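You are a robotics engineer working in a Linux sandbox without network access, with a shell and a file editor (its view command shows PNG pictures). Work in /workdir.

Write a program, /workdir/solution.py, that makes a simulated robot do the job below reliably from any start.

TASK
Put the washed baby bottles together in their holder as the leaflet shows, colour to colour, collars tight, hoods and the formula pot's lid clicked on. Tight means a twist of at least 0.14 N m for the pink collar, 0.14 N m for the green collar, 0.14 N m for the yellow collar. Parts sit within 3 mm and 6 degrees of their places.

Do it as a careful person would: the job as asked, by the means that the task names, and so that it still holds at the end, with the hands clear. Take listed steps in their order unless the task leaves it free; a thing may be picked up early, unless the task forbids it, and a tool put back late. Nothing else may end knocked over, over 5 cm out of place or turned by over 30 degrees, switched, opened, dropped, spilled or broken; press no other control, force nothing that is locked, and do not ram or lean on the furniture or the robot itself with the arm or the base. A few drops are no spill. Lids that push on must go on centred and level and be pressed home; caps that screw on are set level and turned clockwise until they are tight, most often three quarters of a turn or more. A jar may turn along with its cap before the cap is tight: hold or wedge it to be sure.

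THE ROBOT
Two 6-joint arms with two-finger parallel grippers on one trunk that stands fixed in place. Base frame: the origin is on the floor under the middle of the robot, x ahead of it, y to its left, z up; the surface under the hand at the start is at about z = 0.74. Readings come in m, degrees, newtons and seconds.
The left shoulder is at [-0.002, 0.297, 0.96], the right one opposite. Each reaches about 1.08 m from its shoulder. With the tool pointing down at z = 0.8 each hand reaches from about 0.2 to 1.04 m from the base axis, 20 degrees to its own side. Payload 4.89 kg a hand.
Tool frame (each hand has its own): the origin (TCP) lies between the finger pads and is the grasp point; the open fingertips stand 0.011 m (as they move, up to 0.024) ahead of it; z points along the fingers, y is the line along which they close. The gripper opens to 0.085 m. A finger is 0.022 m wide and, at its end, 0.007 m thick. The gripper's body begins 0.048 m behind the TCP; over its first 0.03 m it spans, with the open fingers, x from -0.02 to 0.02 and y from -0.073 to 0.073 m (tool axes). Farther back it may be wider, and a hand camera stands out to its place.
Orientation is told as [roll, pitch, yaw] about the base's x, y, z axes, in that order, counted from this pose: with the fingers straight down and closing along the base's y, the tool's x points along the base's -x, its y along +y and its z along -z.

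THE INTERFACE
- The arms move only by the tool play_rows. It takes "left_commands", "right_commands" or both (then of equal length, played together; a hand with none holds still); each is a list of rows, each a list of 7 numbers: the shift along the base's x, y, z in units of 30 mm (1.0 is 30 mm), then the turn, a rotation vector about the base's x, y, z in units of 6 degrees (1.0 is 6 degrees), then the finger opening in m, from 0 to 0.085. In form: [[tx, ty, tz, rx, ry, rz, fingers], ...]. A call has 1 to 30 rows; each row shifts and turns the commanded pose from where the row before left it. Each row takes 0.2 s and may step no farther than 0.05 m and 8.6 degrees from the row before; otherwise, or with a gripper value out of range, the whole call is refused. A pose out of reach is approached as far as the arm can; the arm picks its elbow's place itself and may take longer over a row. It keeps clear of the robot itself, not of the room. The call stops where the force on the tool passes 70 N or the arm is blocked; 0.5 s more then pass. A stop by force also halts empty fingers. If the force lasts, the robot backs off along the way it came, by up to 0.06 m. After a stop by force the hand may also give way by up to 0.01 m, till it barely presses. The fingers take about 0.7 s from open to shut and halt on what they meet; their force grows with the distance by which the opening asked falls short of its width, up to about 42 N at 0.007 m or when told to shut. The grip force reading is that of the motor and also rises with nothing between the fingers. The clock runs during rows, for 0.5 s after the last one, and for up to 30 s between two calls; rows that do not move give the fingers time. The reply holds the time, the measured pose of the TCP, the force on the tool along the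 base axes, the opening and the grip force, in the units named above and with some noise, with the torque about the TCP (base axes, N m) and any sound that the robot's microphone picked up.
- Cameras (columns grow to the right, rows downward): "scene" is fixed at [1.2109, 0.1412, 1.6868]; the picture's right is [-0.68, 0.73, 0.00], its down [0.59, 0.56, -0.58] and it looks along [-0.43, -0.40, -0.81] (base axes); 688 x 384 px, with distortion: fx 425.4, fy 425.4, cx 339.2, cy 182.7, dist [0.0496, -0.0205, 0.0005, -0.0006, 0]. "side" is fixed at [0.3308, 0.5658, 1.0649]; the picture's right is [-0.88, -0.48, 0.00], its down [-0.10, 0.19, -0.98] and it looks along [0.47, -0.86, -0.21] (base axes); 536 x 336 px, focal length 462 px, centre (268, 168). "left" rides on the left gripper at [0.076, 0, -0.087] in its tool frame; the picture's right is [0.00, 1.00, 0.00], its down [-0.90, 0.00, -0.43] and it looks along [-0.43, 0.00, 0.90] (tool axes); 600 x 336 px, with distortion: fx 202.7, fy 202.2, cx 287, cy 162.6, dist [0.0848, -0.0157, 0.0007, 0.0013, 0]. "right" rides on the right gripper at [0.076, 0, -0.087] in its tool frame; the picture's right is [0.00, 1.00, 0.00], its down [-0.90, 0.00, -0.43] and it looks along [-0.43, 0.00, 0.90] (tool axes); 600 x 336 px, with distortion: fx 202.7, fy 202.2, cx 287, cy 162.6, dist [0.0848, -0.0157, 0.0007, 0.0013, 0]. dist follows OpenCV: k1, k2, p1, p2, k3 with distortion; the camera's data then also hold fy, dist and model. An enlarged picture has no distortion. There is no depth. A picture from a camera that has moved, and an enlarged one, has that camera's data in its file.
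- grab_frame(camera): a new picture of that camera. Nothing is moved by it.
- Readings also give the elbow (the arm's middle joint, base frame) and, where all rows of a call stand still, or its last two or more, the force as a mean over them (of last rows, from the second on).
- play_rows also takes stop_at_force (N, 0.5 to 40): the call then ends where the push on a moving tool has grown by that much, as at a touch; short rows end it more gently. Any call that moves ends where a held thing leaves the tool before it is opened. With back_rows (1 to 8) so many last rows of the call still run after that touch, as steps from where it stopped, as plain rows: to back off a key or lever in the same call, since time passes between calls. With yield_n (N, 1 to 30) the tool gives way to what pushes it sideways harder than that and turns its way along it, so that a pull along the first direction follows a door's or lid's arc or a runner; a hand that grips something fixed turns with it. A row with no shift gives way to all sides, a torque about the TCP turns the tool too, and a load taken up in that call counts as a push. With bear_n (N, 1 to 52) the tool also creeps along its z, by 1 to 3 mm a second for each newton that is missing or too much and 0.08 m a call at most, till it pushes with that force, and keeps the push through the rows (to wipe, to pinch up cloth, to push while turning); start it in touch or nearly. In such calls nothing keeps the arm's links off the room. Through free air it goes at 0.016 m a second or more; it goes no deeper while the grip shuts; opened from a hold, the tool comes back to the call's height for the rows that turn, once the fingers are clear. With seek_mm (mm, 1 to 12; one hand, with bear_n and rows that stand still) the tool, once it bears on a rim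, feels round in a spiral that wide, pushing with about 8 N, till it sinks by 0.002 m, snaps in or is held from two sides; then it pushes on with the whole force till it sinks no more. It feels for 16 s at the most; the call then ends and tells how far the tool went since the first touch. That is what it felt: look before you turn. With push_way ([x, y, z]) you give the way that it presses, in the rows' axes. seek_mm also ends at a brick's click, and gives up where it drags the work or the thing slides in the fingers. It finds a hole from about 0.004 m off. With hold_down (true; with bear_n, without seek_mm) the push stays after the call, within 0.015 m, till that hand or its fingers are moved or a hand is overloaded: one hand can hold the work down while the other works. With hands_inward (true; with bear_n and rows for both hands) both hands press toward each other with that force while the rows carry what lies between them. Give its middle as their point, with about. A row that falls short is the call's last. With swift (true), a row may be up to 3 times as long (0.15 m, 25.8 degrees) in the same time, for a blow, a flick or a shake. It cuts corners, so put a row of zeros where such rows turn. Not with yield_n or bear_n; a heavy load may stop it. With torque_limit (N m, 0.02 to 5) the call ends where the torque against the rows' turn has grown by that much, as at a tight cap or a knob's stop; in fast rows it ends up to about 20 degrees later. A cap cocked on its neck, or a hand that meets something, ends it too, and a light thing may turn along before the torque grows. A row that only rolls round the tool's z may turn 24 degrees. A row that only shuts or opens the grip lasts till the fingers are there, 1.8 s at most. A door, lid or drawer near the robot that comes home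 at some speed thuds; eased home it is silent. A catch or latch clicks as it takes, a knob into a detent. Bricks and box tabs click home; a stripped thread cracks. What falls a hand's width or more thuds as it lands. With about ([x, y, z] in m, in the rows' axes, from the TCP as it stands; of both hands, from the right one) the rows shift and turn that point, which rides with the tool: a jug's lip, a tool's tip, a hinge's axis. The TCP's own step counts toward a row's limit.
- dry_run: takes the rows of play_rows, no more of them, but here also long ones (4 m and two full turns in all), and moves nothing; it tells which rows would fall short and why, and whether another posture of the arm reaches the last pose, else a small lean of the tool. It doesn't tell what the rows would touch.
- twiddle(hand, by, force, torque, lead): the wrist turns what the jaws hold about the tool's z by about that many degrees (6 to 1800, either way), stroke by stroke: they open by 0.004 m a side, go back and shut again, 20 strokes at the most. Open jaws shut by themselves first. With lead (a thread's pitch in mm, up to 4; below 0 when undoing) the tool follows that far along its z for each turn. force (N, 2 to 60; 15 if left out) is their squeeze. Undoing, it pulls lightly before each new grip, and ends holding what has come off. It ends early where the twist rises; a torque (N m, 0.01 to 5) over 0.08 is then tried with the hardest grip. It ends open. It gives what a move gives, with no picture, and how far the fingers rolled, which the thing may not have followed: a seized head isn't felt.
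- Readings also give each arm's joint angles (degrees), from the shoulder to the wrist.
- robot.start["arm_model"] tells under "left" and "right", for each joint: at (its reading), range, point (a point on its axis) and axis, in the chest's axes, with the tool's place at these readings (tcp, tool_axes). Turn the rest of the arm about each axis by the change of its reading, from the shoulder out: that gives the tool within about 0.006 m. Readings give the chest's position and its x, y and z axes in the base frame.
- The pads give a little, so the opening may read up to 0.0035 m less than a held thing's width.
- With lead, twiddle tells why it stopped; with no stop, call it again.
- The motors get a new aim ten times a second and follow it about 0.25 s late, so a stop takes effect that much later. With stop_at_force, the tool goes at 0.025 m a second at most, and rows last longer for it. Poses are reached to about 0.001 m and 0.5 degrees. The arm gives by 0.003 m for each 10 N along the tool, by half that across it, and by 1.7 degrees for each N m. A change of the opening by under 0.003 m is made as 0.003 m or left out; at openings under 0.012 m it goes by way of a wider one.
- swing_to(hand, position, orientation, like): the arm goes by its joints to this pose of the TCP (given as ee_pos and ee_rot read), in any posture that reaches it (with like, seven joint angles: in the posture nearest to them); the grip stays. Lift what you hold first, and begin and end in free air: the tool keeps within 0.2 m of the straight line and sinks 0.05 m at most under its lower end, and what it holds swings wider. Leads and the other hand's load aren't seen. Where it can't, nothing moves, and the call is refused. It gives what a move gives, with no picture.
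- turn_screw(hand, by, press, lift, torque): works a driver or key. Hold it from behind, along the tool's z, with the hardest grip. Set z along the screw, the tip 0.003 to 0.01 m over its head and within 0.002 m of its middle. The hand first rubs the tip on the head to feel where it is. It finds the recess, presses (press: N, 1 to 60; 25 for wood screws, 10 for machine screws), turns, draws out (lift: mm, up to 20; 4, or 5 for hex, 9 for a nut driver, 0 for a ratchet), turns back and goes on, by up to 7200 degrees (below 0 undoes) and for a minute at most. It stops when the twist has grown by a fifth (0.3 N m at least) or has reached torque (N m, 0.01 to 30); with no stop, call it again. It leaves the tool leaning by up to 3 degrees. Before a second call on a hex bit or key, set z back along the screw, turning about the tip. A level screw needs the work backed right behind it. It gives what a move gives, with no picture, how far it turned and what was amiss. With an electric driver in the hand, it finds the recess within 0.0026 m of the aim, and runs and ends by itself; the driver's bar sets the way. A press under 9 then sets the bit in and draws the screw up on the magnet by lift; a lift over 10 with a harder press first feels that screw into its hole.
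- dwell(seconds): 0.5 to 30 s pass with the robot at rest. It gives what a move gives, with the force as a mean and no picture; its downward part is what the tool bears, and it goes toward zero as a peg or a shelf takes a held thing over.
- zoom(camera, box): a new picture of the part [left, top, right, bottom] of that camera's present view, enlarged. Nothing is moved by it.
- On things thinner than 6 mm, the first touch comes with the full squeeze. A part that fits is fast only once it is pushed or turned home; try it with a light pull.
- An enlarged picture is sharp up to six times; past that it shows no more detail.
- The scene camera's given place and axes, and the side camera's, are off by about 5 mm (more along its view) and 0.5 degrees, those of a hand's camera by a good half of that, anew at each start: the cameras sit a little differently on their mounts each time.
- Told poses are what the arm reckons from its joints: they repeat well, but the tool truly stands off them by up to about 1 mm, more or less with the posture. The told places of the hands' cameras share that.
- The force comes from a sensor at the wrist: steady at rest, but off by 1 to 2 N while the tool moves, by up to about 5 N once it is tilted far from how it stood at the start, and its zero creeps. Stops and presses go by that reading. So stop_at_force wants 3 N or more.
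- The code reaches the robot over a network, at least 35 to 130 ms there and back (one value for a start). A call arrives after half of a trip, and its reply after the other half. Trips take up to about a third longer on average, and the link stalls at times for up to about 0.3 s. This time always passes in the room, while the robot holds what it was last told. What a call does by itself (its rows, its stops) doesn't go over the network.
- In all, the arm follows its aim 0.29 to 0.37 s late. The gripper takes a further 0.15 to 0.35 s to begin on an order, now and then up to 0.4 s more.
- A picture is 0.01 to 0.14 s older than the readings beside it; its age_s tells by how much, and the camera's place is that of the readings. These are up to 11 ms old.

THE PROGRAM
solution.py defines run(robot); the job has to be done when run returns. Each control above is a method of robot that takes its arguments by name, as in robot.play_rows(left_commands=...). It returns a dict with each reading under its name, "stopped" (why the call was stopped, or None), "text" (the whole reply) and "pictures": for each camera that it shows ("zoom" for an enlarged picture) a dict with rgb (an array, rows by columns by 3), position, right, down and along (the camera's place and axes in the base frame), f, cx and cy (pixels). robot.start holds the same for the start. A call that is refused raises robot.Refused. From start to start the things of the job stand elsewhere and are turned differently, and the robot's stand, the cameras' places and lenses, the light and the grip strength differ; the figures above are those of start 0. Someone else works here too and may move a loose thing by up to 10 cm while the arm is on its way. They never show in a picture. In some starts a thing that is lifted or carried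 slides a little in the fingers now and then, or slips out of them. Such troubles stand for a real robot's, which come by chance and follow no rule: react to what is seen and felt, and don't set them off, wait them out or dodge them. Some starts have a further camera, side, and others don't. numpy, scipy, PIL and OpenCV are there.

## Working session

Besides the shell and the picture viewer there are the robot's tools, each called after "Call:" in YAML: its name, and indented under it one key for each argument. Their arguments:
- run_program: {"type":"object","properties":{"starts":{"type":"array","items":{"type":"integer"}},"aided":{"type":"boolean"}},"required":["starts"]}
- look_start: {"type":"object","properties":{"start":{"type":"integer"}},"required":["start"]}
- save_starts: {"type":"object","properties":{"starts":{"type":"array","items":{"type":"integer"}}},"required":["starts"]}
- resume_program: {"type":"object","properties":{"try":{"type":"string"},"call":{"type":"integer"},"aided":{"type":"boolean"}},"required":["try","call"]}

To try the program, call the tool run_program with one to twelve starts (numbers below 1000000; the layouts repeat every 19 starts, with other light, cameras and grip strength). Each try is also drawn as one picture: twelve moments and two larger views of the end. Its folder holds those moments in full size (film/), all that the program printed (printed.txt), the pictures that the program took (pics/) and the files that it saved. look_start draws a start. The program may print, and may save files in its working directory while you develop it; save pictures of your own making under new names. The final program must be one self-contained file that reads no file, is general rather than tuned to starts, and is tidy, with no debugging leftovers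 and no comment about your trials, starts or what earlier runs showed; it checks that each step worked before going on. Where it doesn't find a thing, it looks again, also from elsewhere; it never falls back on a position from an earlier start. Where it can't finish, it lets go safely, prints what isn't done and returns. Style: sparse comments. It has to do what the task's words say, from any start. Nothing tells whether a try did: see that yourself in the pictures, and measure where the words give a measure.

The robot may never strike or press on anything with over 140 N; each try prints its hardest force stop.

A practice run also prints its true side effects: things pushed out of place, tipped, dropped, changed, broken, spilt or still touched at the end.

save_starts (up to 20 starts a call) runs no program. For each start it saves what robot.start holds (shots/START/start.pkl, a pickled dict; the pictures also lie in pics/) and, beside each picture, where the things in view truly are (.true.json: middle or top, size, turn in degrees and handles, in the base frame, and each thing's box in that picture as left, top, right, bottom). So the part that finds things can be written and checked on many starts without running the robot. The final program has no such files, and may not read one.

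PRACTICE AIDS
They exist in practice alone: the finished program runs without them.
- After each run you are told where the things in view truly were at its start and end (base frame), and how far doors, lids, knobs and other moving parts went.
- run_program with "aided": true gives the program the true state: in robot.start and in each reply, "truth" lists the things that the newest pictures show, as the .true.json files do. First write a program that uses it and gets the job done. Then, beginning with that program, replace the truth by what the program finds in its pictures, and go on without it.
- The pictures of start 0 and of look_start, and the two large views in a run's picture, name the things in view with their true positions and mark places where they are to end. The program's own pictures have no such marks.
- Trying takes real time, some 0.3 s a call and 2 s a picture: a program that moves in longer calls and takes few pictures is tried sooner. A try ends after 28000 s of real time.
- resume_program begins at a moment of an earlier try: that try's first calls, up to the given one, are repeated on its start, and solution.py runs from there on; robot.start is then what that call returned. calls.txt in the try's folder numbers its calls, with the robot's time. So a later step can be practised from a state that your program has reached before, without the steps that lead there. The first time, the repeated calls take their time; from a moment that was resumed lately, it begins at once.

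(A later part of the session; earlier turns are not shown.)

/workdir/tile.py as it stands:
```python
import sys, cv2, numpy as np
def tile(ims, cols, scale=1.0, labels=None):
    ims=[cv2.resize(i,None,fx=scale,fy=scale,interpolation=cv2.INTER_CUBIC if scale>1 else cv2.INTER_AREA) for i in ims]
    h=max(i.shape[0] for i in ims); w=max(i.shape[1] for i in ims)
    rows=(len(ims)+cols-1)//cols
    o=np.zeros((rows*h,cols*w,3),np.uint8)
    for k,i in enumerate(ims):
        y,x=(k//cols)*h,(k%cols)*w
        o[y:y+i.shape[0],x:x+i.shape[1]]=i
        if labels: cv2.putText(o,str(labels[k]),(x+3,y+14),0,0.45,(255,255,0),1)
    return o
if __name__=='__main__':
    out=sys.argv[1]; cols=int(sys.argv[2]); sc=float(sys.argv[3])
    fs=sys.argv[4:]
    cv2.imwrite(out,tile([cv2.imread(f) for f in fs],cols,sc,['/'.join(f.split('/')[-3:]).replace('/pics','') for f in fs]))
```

View /workdir/v/a.png

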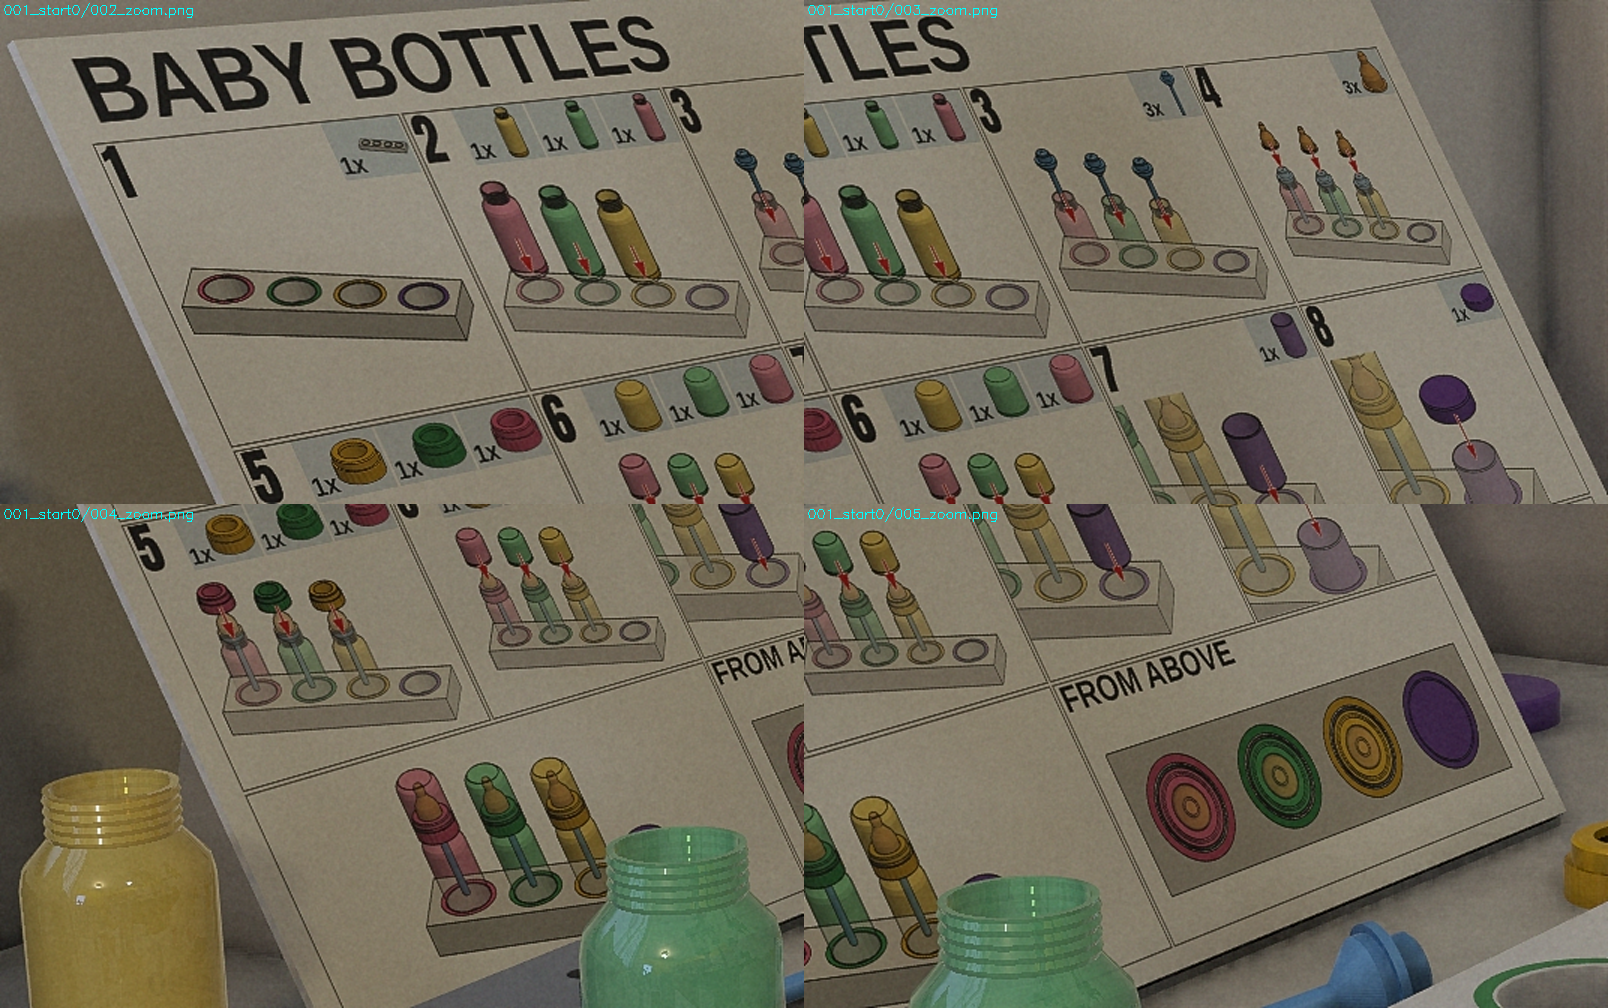

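View /workdir/v/b.png

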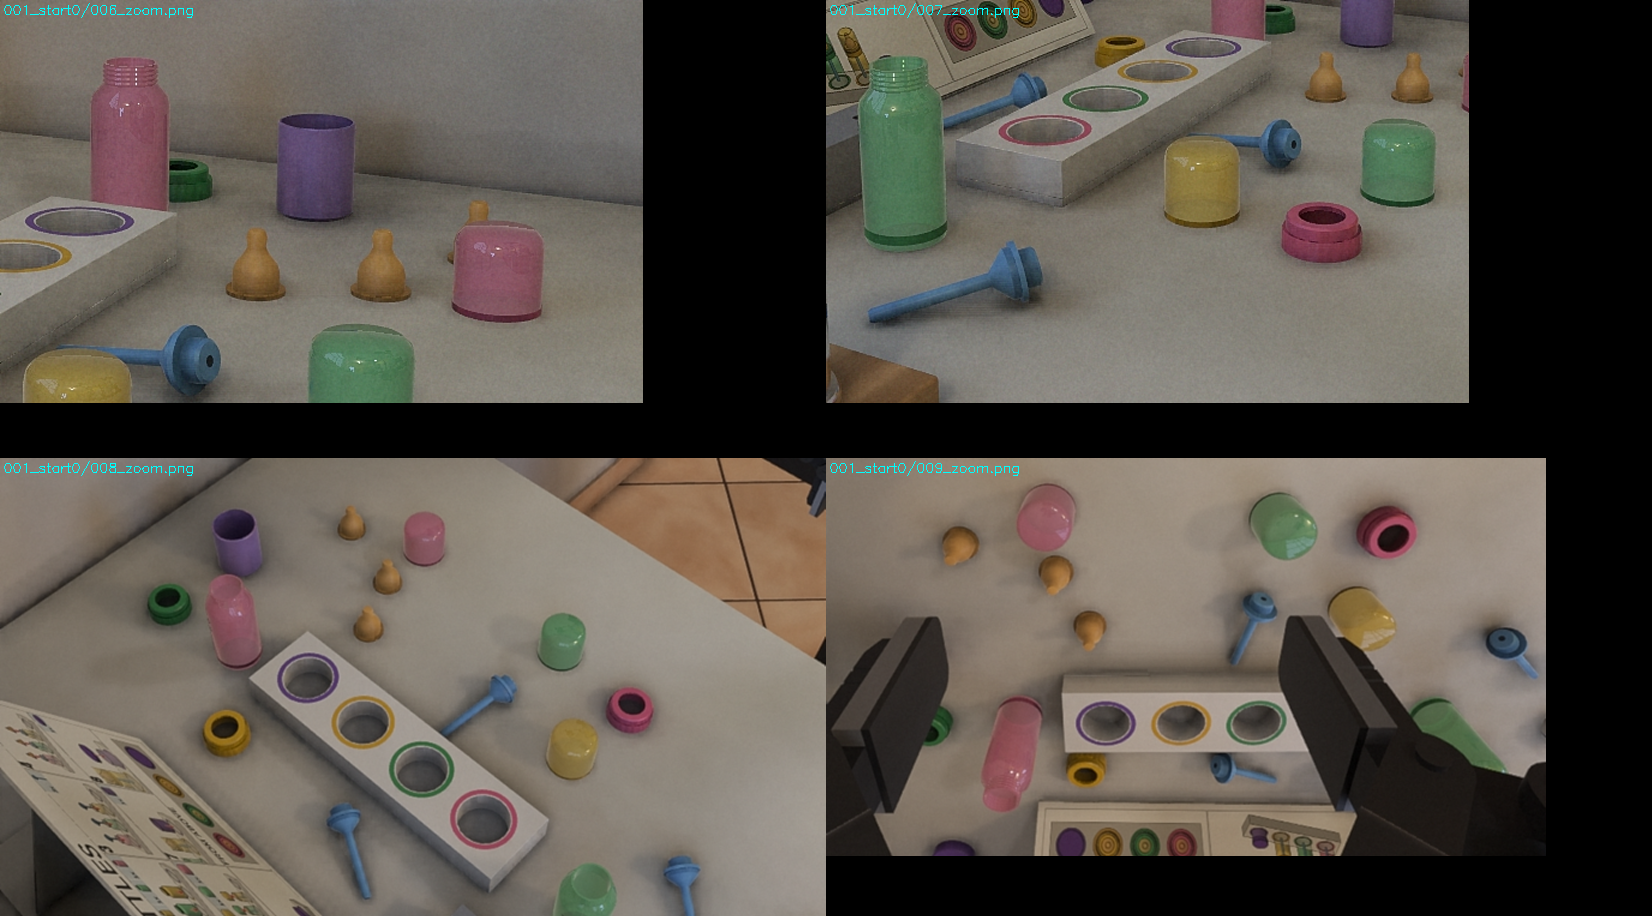

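```bash
cd /workdir; python3 tile.py v/a.png 3 0.9 $(for i in 0 1 2 3 4 5 6 7 8; do echo shots/$i/pics/000_scene.png; done); python3 tile.py v/b.png 3 0.9 $(for i in 9 10 11 12 13 14 15 16 17 18; do echo shots/$i/pics/000_scene.png; done); python3 - <<'EOF'
import pickle, json, glob, numpy as np
for i in range(19):
    s=pickle.load(open(f'shots/{i}/start.pkl','rb'))
    print(i, s['left_ee_pos'], s['right_ee_pos'], s['chest position'], s['chest axes'][0], {k:(np.round(v['position'],2).tolist(), v['f'], v['rgb'].shape[:2]) for k,v in s['pictures'].items() if k!='left'})
EOF
```

```text
0 [0.5604, 0.0185, 1.0894] [0.483, -0.3681, 1.0676] [0.0, 0.0002, 0.9601] [1.0, 0.0004, 0.0] {'scene': ([1.21, 0.14, 1.69], 425.4, (384, 688)), 'right': ([0.41, -0.37, 1.15], 202.7, (336, 600)), 'side': ([0.33, 0.57, 1.06], 461.6, (336, 536))}
1 [0.5546, -0.0822, 1.0352] [0.477, -0.6069, 1.015] [-0.0001, 0.0, 0.96] [1.0, 0.0004, 0.0] {'scene': ([0.79, 0.23, 1.63], 340.3, (384, 688)), 'right': ([0.4, -0.61, 1.1], 202.7, (336, 600)), 'side': ([0.34, -0.28, 1.82], 362.8, (336, 536))}
2 [0.5949, 0.0213, 1.0163] [0.5064, -0.4343, 1.0636] [0.0002, -0.0002, 0.9598] [1.0, 0.0004, 0.0] {'scene': ([1.16, 0.99, 1.94], 531.4, (384, 688)), 'right': ([0.43, -0.44, 1.15], 202.7, (336, 600)), 'side': ([0.35, -0.33, 2.19], 461.6, (336, 536))}
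3 [0.6291, 0.0785, 0.9881] [0.5453, -0.4781, 1.0363] [-0.0001, -0.0, 0.96] [1.0, 0.0004, 0.0] {'scene': ([1.17, 0.6, 1.85], 531.4, (384, 688)), 'right': ([0.47, -0.48, 1.12], 202.7, (336, 600)), 'side': ([0.38, -0.31, 1.85], 342.9, (336, 536))}
4 [0.5483, 0.1166, 1.0566] [0.4962, -0.4375, 1.0098] [-0.0001, -0.0, 0.9599] [1.0, 0.0004, 0.0] {'scene': ([0.93, 0.51, 1.55], 438.4, (384, 688)), 'right': ([0.42, -0.44, 1.1], 202.7, (336, 600)), 'side': ([0.3, -0.2, 1.85], 461.6, (336, 536))}
5 [0.6155, 0.135, 0.9946] [0.6079, -0.4044, 1.0669] [-0.0, -0.0001, 0.96] [1.0, 0.0, 0.0] {'scene': ([0.22, 0.26, 1.65], 349.7, (384, 688)), 'right': ([0.53, -0.4, 1.15], 202.7, (336, 600)), 'side': ([0.71, -0.25, 1.8], 330.5, (336, 536))}
6 [0.6461, 0.0373, 1.0016] [0.4232, -0.4412, 1.0731] [0.0001, 0.0, 0.9601] [1.0, 0.0004, 0.0] {'scene': ([0.24, 0.17, 1.65], 331.5, (384, 688)), 'right': ([0.35, -0.44, 1.16], 202.7, (336, 600)), 'side': ([0.19, -0.29, 2.1], 461.6, (336, 536))}
7 [0.5566, 0.0676, 1.0405] [0.5611, -0.3846, 1.0261] [0.0, 0.0, 0.9602] [1.0, 0.0004, 0.0] {'scene': ([0.55, 0.54, 1.58], 433.9, (384, 688)), 'right': ([0.49, -0.38, 1.11], 202.7, (336, 600)), 'side': ([0.63, 0.01, 1.88], 372.7, (336, 536))}
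8 [0.5939, 0.1164, 1.052] [0.5012, -0.3469, 1.0789] [-0.0001, 0.0001, 0.96] [1.0, 0.0, 0.0] {'scene': ([0.94, 0.79, 1.8], 531.4, (384, 688)), 'right': ([0.43, -0.35, 1.16], 202.7, (336, 600)), 'side': ([0.28, -0.15, 1.82], 361.1, (336, 536))}
9 [0.6432, 0.0673, 1.0174] [0.4305, -0.3588, 1.0886] [0.0, -0.0001, 0.96] [1.0, 0.0, 0.0] {'scene': ([1.07, 0.25, 1.57], 458.7, (384, 688)), 'right': ([0.35, -0.36, 1.17], 202.7, (336, 600)), 'side': ([0.4, -0.11, 1.84], 337.2, (336, 536))}
10 [0.56, 0.021, 1.0764] [0.4743, -0.4215, 1.026] [-0.0, 0.0, 0.9599] [1.0, 0.0004, 0.0] {'scene': ([0.38, 0.53, 1.35], 446.8, (384, 688)), 'right': ([0.4, -0.42, 1.11], 202.7, (336, 600)), 'side': ([0.33, 0.03, 1.74], 366.0, (336, 536))}
11 [0.5516, 0.0958, 1.0832] [0.5485, -0.4368, 0.9945] [-0.0, 0.0001, 0.9599] [1.0, 0.0, 0.0] {'scene': ([0.6, 0.93, 1.64], 531.4, (384, 688)), 'right': ([0.47, -0.44, 1.08], 202.7, (336, 600)), 'side': ([0.49, -0.23, 1.85], 461.6, (336, 536))}
12 [0.5602, 0.0082, 1.0307] [0.3935, -0.3991, 1.0453] [0.0, 0.0001, 0.9599] [1.0, 0.0004, 0.0] {'scene': ([0.31, 0.6, 1.36], 464.6, (384, 688)), 'right': ([0.32, -0.4, 1.13], 202.7, (336, 600)), 'side': ([0.7, -0.23, 1.82], 371.2, (336, 536))}
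13 [0.5397, 0.1511, 1.0527] [0.4511, -0.3336, 1.002] [-0.0001, 0.0001, 0.9599] [1.0, 0.0004, 0.0] {'scene': ([0.98, 0.4, 1.67], 477.8, (384, 688)), 'right': ([0.37, -0.33, 1.09], 202.7, (336, 600)), 'side': ([-0.06, 0.55, 1.2], 461.6, (336, 536))}
14 [0.5605, 0.0063, 1.0627] [0.4912, -0.4961, 1.0828] [-0.0002, -0.0001, 0.96] [1.0, 0.0004, 0.0] {'scene': ([0.98, 0.37, 1.43], 463.9, (384, 688)), 'right': ([0.42, -0.5, 1.17], 202.7, (336, 600)), 'side': ([0.44, -0.2, 1.85], 297.6, (336, 536))}
15 [0.5544, 0.0806, 1.0359] [0.5128, -0.3975, 1.0832] [-0.0, -0.0001, 0.96] [1.0, 0.0004, 0.0] {'scene': ([0.96, 0.42, 1.42], 398.7, (384, 688)), 'right': ([0.44, -0.4, 1.17], 202.7, (336, 600)), 'side': ([0.38, -0.08, 1.81], 391.4, (336, 536))}
16 [0.5604, 0.0096, 1.0073] [0.484, -0.5344, 1.0324] [-0.0001, 0.0001, 0.96] [1.0, 0.0004, 0.0] {'scene': ([1.06, 0.15, 1.61], 415.2, (384, 688)), 'right': ([0.41, -0.53, 1.12], 202.7, (336, 600)), 'side': ([0.22, 0.83, 1.32], 461.6, (336, 536))}
17 [0.5548, 0.0823, 1.0145] [0.6211, -0.3551, 1.0159] [0.0001, -0.0002, 0.96] [1.0, 0.0004, 0.0] {'scene': ([0.99, 0.38, 1.52], 369.1, (384, 688)), 'right': ([0.54, -0.35, 1.1], 202.7, (336, 600)), 'side': ([0.07, -0.04, 2.08], 461.6, (336, 536))}
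18 [0.6455, 0.0397, 0.9963] [0.5587, -0.4517, 1.0706] [0.0001, 0.0001, 0.9599] [1.0, 0.0, 0.0] {'scene': ([0.22, 0.16, 1.66], 396.6, (384, 688)), 'right': ([0.48, -0.45, 1.16], 202.7, (336, 600)), 'side': ([0.24, -0.48, 2.11], 461.6, (336, 536))}
```

View /workdir/v/a.png

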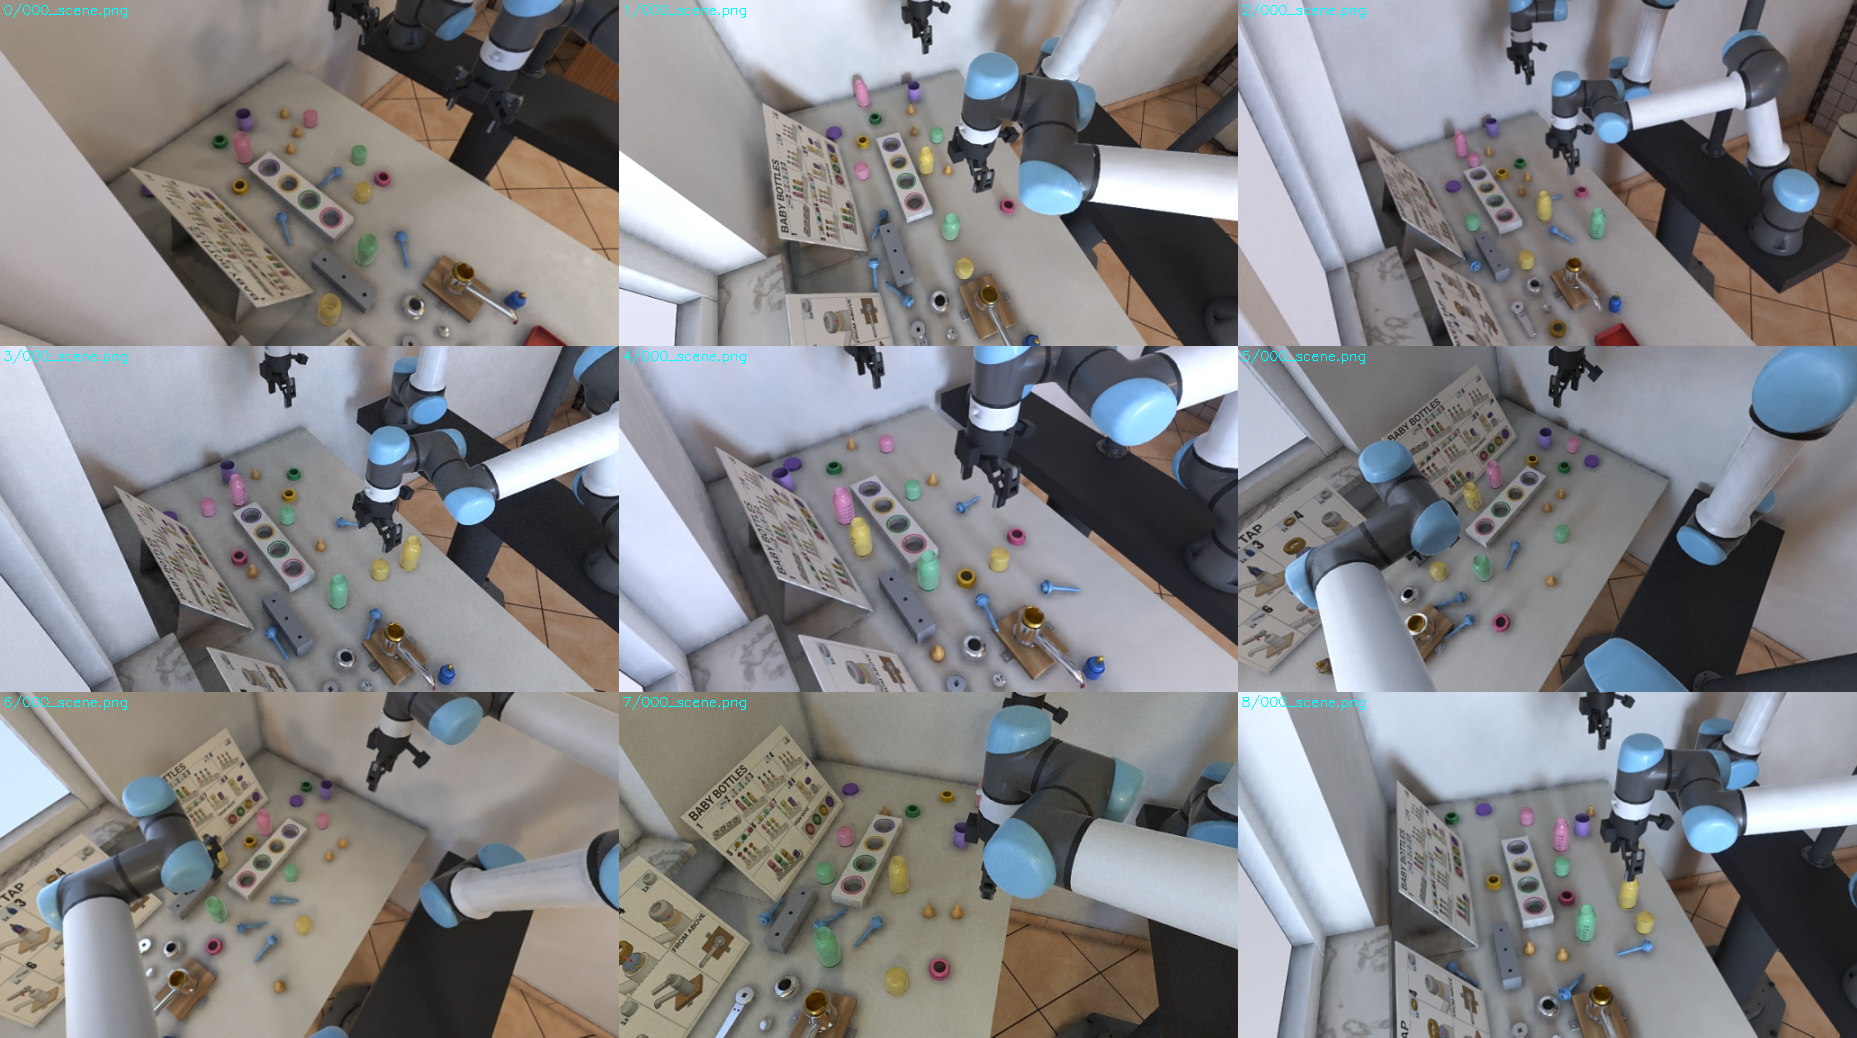

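View /workdir/v/b.png

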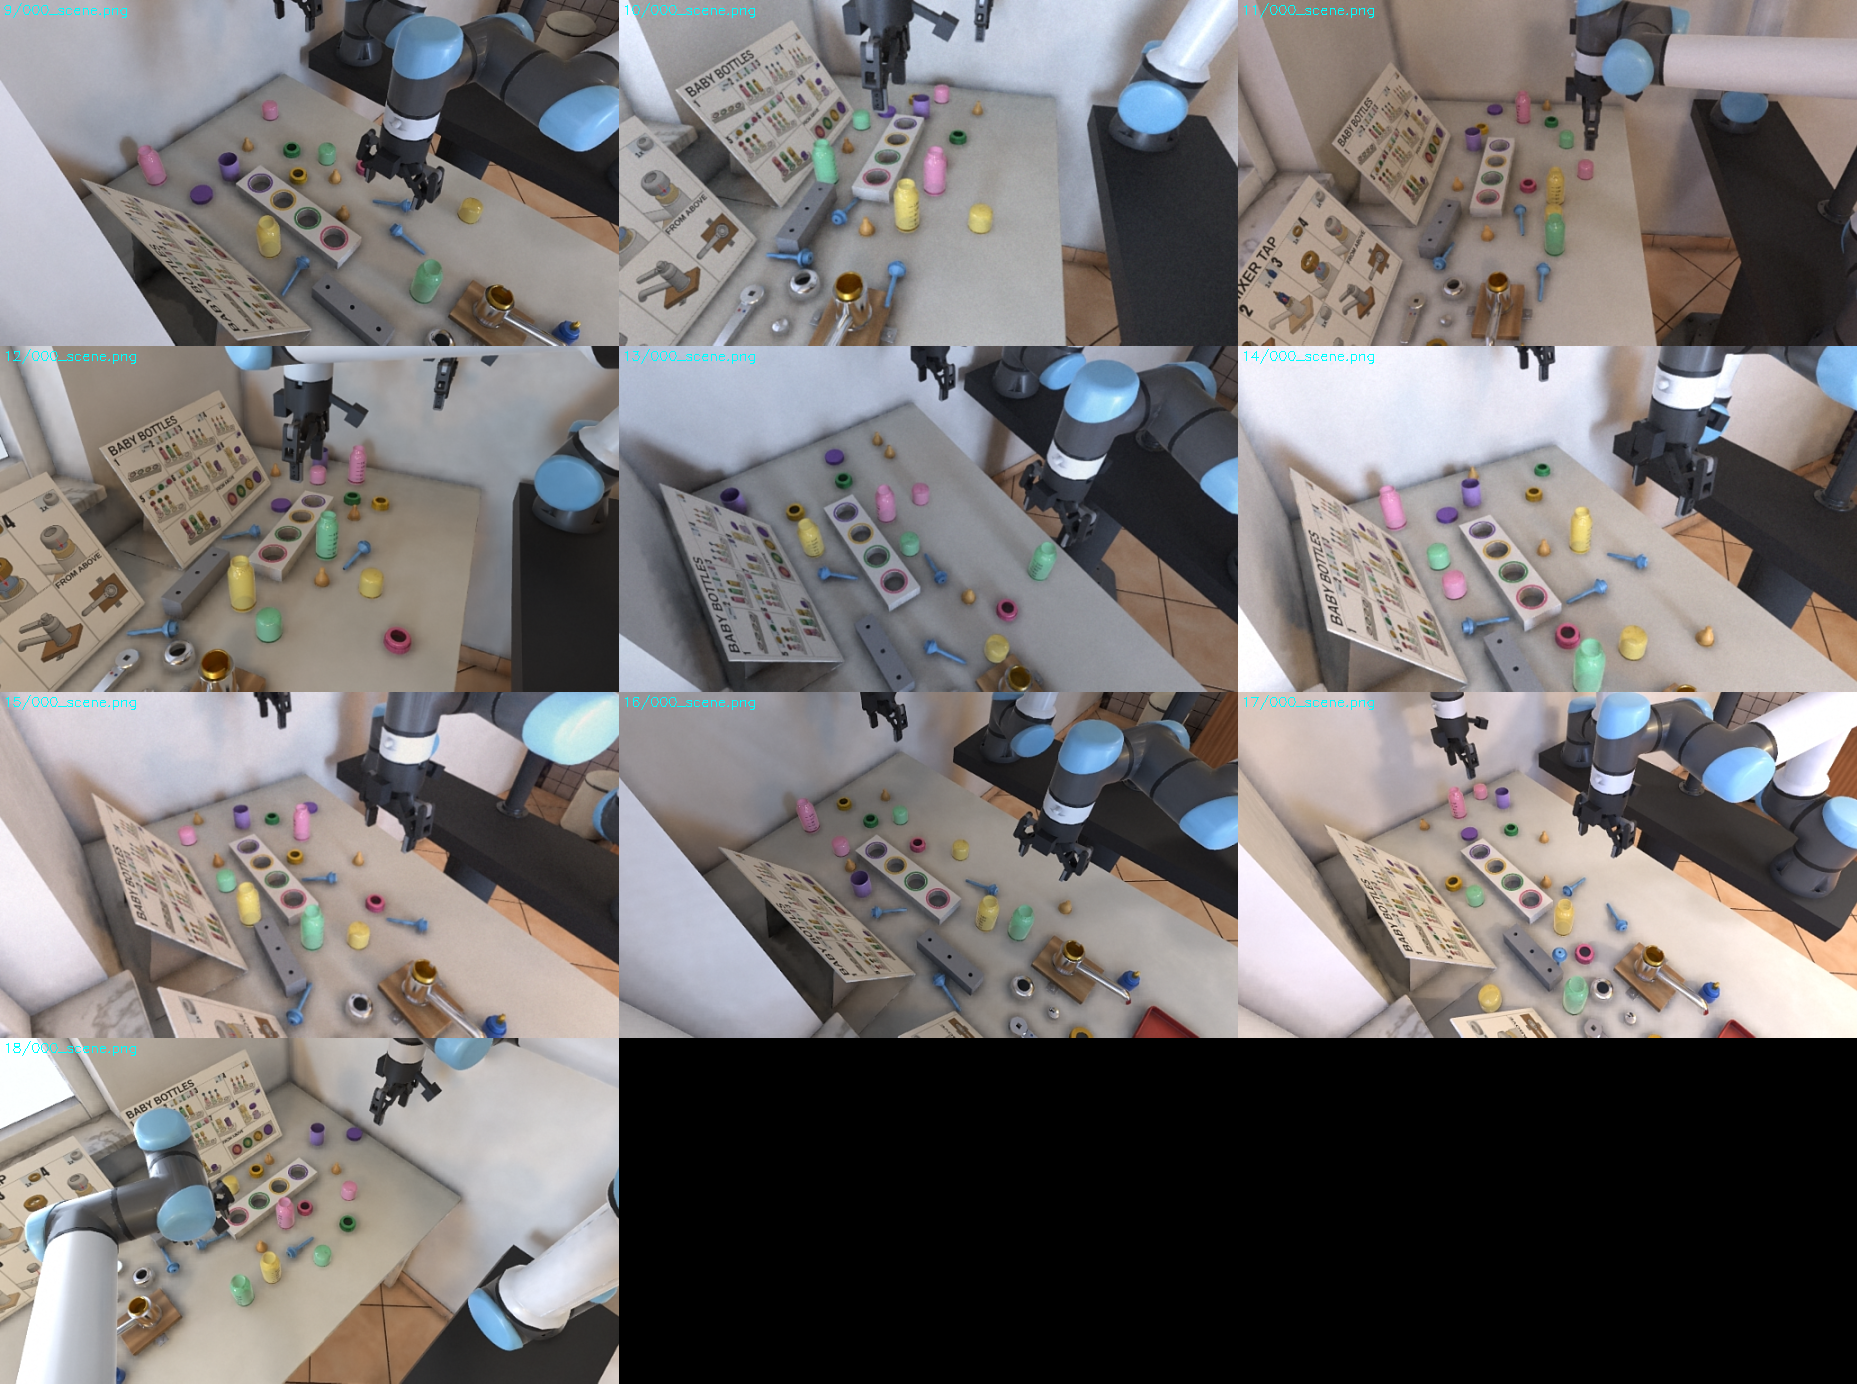

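```bash
cd /workdir; cat > truth.py <<'EOF'
import json, glob, pickle
def truth(i):
    d={}
    for f in glob.glob(f'shots/{i}/pics/*.true.json'):
        for t in json.load(open(f))['things']:
            d[(t['name'],tuple(t['centre']))]=t
    return list(d.values())
EOF
python3 - <<'EOF'
from truth import truth
import collections, numpy as np, cv2
allv=collections.defaultdict(list)
im=np.full((1000,900,3),255,np.uint8)
for i in range(19):
    T=truth(i)
    print(i,len(T),[ (t['centre'],t['yaw'],t['tilt']) for t in T if t['name']=='vent tube'])
    for t in T: allv[t['name']].append(t)
for k,v in allv.items():
    c=np.array([t['centre'] for t in v])
    print(k,len(v),c.min(0),c.max(0),set(tuple(t['size']) for t in v),set(t['tilt'] for t in v), set(tuple(t['foot_top_z']) for t in v))
EOF
```

```text
0 16 [([0.738, 0.057, 0.751], -42.0, 80), ([0.909, -0.208, 0.751], -29.0, 80), ([0.705, -0.231, 0.751], -100.0, 80)]
1 16 [([0.834, -0.02, 0.751], -14.0, 81), ([0.787, 0.044, 0.751], -149.0, 80), ([0.782, -0.163, 0.751], -44.0, 80)]
2 16 [([0.922, 0.02, 0.751], -176.0, 80), ([0.618, 0.068, 0.751], 31.0, 80), ([0.568, -0.107, 0.751], 87.0, 80)]
3 16 [([0.681, 0.171, 0.759], -54.0, 94), ([0.908, 0.077, 0.751], 0.0, 80), ([0.508, -0.138, 0.751], 53.0, 80)]
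4 16 [([0.381, 0.253, 0.751], 57.0, 80), ([0.389, -0.089, 0.751], 100.0, 80), ([0.568, 0.212, 0.76], -16.0, 94)]
5 16 [([0.514, 0.239, 0.751], -20.0, 81), ([0.586, 0.202, 0.751], -36.0, 81), ([0.531, -0.011, 0.751], 15.0, 80)]
6 16 [([0.517, -0.104, 0.751], 127.0, 80), ([0.546, 0.019, 0.751], 141.0, 80), ([0.47, 0.052, 0.751], -4.0, 80)]
7 16 [([1.078, 0.076, 0.751], 179.0, 80), ([0.925, 0.065, 0.751], 152.0, 80), ([0.824, 0.079, 0.751], -24.0, 80)]
8 16 [([0.536, 0.15, 0.751], -91.0, 80), ([0.975, 0.121, 0.751], 44.0, 80), ([0.718, 0.212, 0.751], 130.0, 81)]
9 16 [([0.475, 0.0, 0.751], -156.0, 80), ([0.537, 0.087, 0.751], -1.0, 80), ([0.778, -0.046, 0.751], -81.0, 80)]
10 16 [([0.692, -0.042, 0.751], 174.0, 80), ([0.538, 0.126, 0.76], 5.0, 96), ([0.75, 0.105, 0.751], -129.0, 81)]
11 16 [([0.644, 0.226, 0.751], -2.0, 80), ([0.711, 0.029, 0.751], 10.0, 80), ([0.883, 0.155, 0.751], 169.0, 80)]
12 16 [([0.774, -0.095, 0.751], -58.0, 80), ([0.77, 0.229, 0.751], -68.0, 80), ([0.492, -0.124, 0.751], -17.0, 80)]
13 16 [([0.854, -0.132, 0.751], 51.0, 80), ([0.652, -0.024, 0.751], 173.0, 80), ([0.751, 0.161, 0.751], 34.0, 80)]
14 16 [([0.454, -0.138, 0.751], -148.0, 80), ([0.595, -0.1, 0.751], -97.0, 80), ([0.807, -0.14, 0.751], 80.0, 80)]
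15 16 [([0.777, 0.134, 0.751], 110.0, 81), ([0.465, 0.11, 0.751], -144.0, 80), ([0.552, -0.124, 0.751], -128.0, 80)]
16 16 [([0.817, -0.01, 0.751], -11.0, 80), ([0.536, -0.133, 0.751], -168.0, 80), ([0.763, -0.261, 0.751], 55.0, 80)]
17 16 [([0.519, 0.005, 0.751], 94.0, 80), ([0.513, 0.149, 0.751], 156.0, 80), ([0.731, 0.152, 0.786], -166.0, 0)]
18 16 [([0.756, 0.008, 0.751], -9.0, 81), ([0.567, -0.159, 0.751], 178.0, 80), ([0.791, 0.131, 0.751], -98.0, 80)]
pink baby bottle 19 [ 0.484 -0.685  0.795] [ 0.872 -0.159  0.795] {(0.05, 0.05, 0.11)} {0} {(0.74, 0.85)}
vent tube 57 [ 0.381 -0.261  0.751] [1.078 0.253 0.786] {(0.034, 0.034, 0.093)} {96, 0, 80, 81, 94} {(0.74, 0.833), (0.739, 0.781), (0.736, 0.783), (0.724, 0.778), (0.739, 0.782), (0.72, 0.782), (0.723, 0.779), (0.727, 0.776)}
teat 57 [ 0.373 -0.642  0.759] [0.936 0.222 0.759] {(0.033, 0.033, 0.038)} {0} {(0.74, 0.778)}
green baby bottle 19 [ 0.447 -0.127  0.795] [0.882 0.23  0.795] {(0.05, 0.05, 0.11)} {0} {(0.74, 0.85)}
yellow baby bottle 19 [ 0.463 -0.302  0.795] [0.995 0.097 0.795] {(0.05, 0.05, 0.11)} {0} {(0.74, 0.85)}
formula pot 19 [ 0.439 -0.648  0.771] [ 0.984 -0.297  0.771] {(0.05, 0.05, 0.062)} {0} {(0.74, 0.802)}
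pink collar 19 [ 0.353 -0.365  0.75 ] [0.859 0.167 0.75 ] {(0.046, 0.046, 0.02)} {0} {(0.74, 0.76)}
pink hood 19 [ 0.434 -0.591  0.763] [ 1.008 -0.185  0.763] {(0.047, 0.047, 0.046)} {0} {(0.74, 0.786)}
green collar 19 [ 0.426 -0.585  0.75 ] [ 0.939 -0.31   0.75 ] {(0.046, 0.046, 0.02)} {0} {(0.74, 0.76)}
green hood 19 [ 0.441 -0.484  0.763] [1.002 0.142 0.763] {(0.047, 0.047, 0.046)} {0} {(0.74, 0.786)}
yellow collar 19 [ 0.498 -0.665  0.75 ] [0.902 0.108 0.75 ] {(0.046, 0.046, 0.02)} {0} {(0.74, 0.76)}
yellow hood 19 [ 0.374 -0.252  0.763] [0.893 0.215 0.763] {(0.047, 0.047, 0.046)} {0} {(0.74, 0.786)}
```

Call:
look_start:
  start: 17

```text
time: 0.0
left_ee_pos: [0.5548, 0.0823, 1.0145]
left_ee_rot: [-0.1, -0.1, 0.1]
left_force: [0.0, 0.0, 0.0]
left_ft_torque: [0.0, 0.0, 0.0]
left_gripper_width: 0.0851
left_grasp_force: 0.1
left_joint angles: [21.4, 14.8, 0.0, 92.2, 107.1, 90.0, 21.5]
left_elbow: [0.159, 0.374, 1.3709]
right_ee_pos: [0.6211, -0.3551, 1.0159]
right_ee_rot: [0.0, 0.0, 0.1]
right_force: [0.0, 0.0, 0.0]
right_ft_torque: [0.0, 0.0, 0.0]
right_gripper_width: 0.0851
right_grasp_force: 0.0
right_joint angles: [-7.2, 10.2, 0.0, 97.6, 107.8, 90.0, -7.2]
right_elbow: [0.1359, -0.422, 1.3781]
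chest position: [0.0001, -0.0002, 0.96]
chest axes: [[1.0, 0.0004, 0.0], [-0.0004, 1.0, 0.0], [0.0, 0.0, 1.0]]
pictures: runs/003_start17/pics/000_scene.png, runs/003_start17/pics/000_right.png, runs/003_start17/pics/000_left.png, runs/003_start17/pics/000_side.png
```

```bash
cd /workdir; python3 tile.py v/a.png 2 1.3 runs/003_start17/pics/000_scene.png runs/003_start17/pics/000_side.png shots/17/pics/000_left.png shots/17/pics/000_right.png;  python3 tile.py v/b.png 4 0.9 $(for i in 1 2 3 4 5 6 7 8 9 10 11 12 13 14 15 16 17 18; do echo shots/$i/pics/000_side.png; done)
```

```text
(no output)
```

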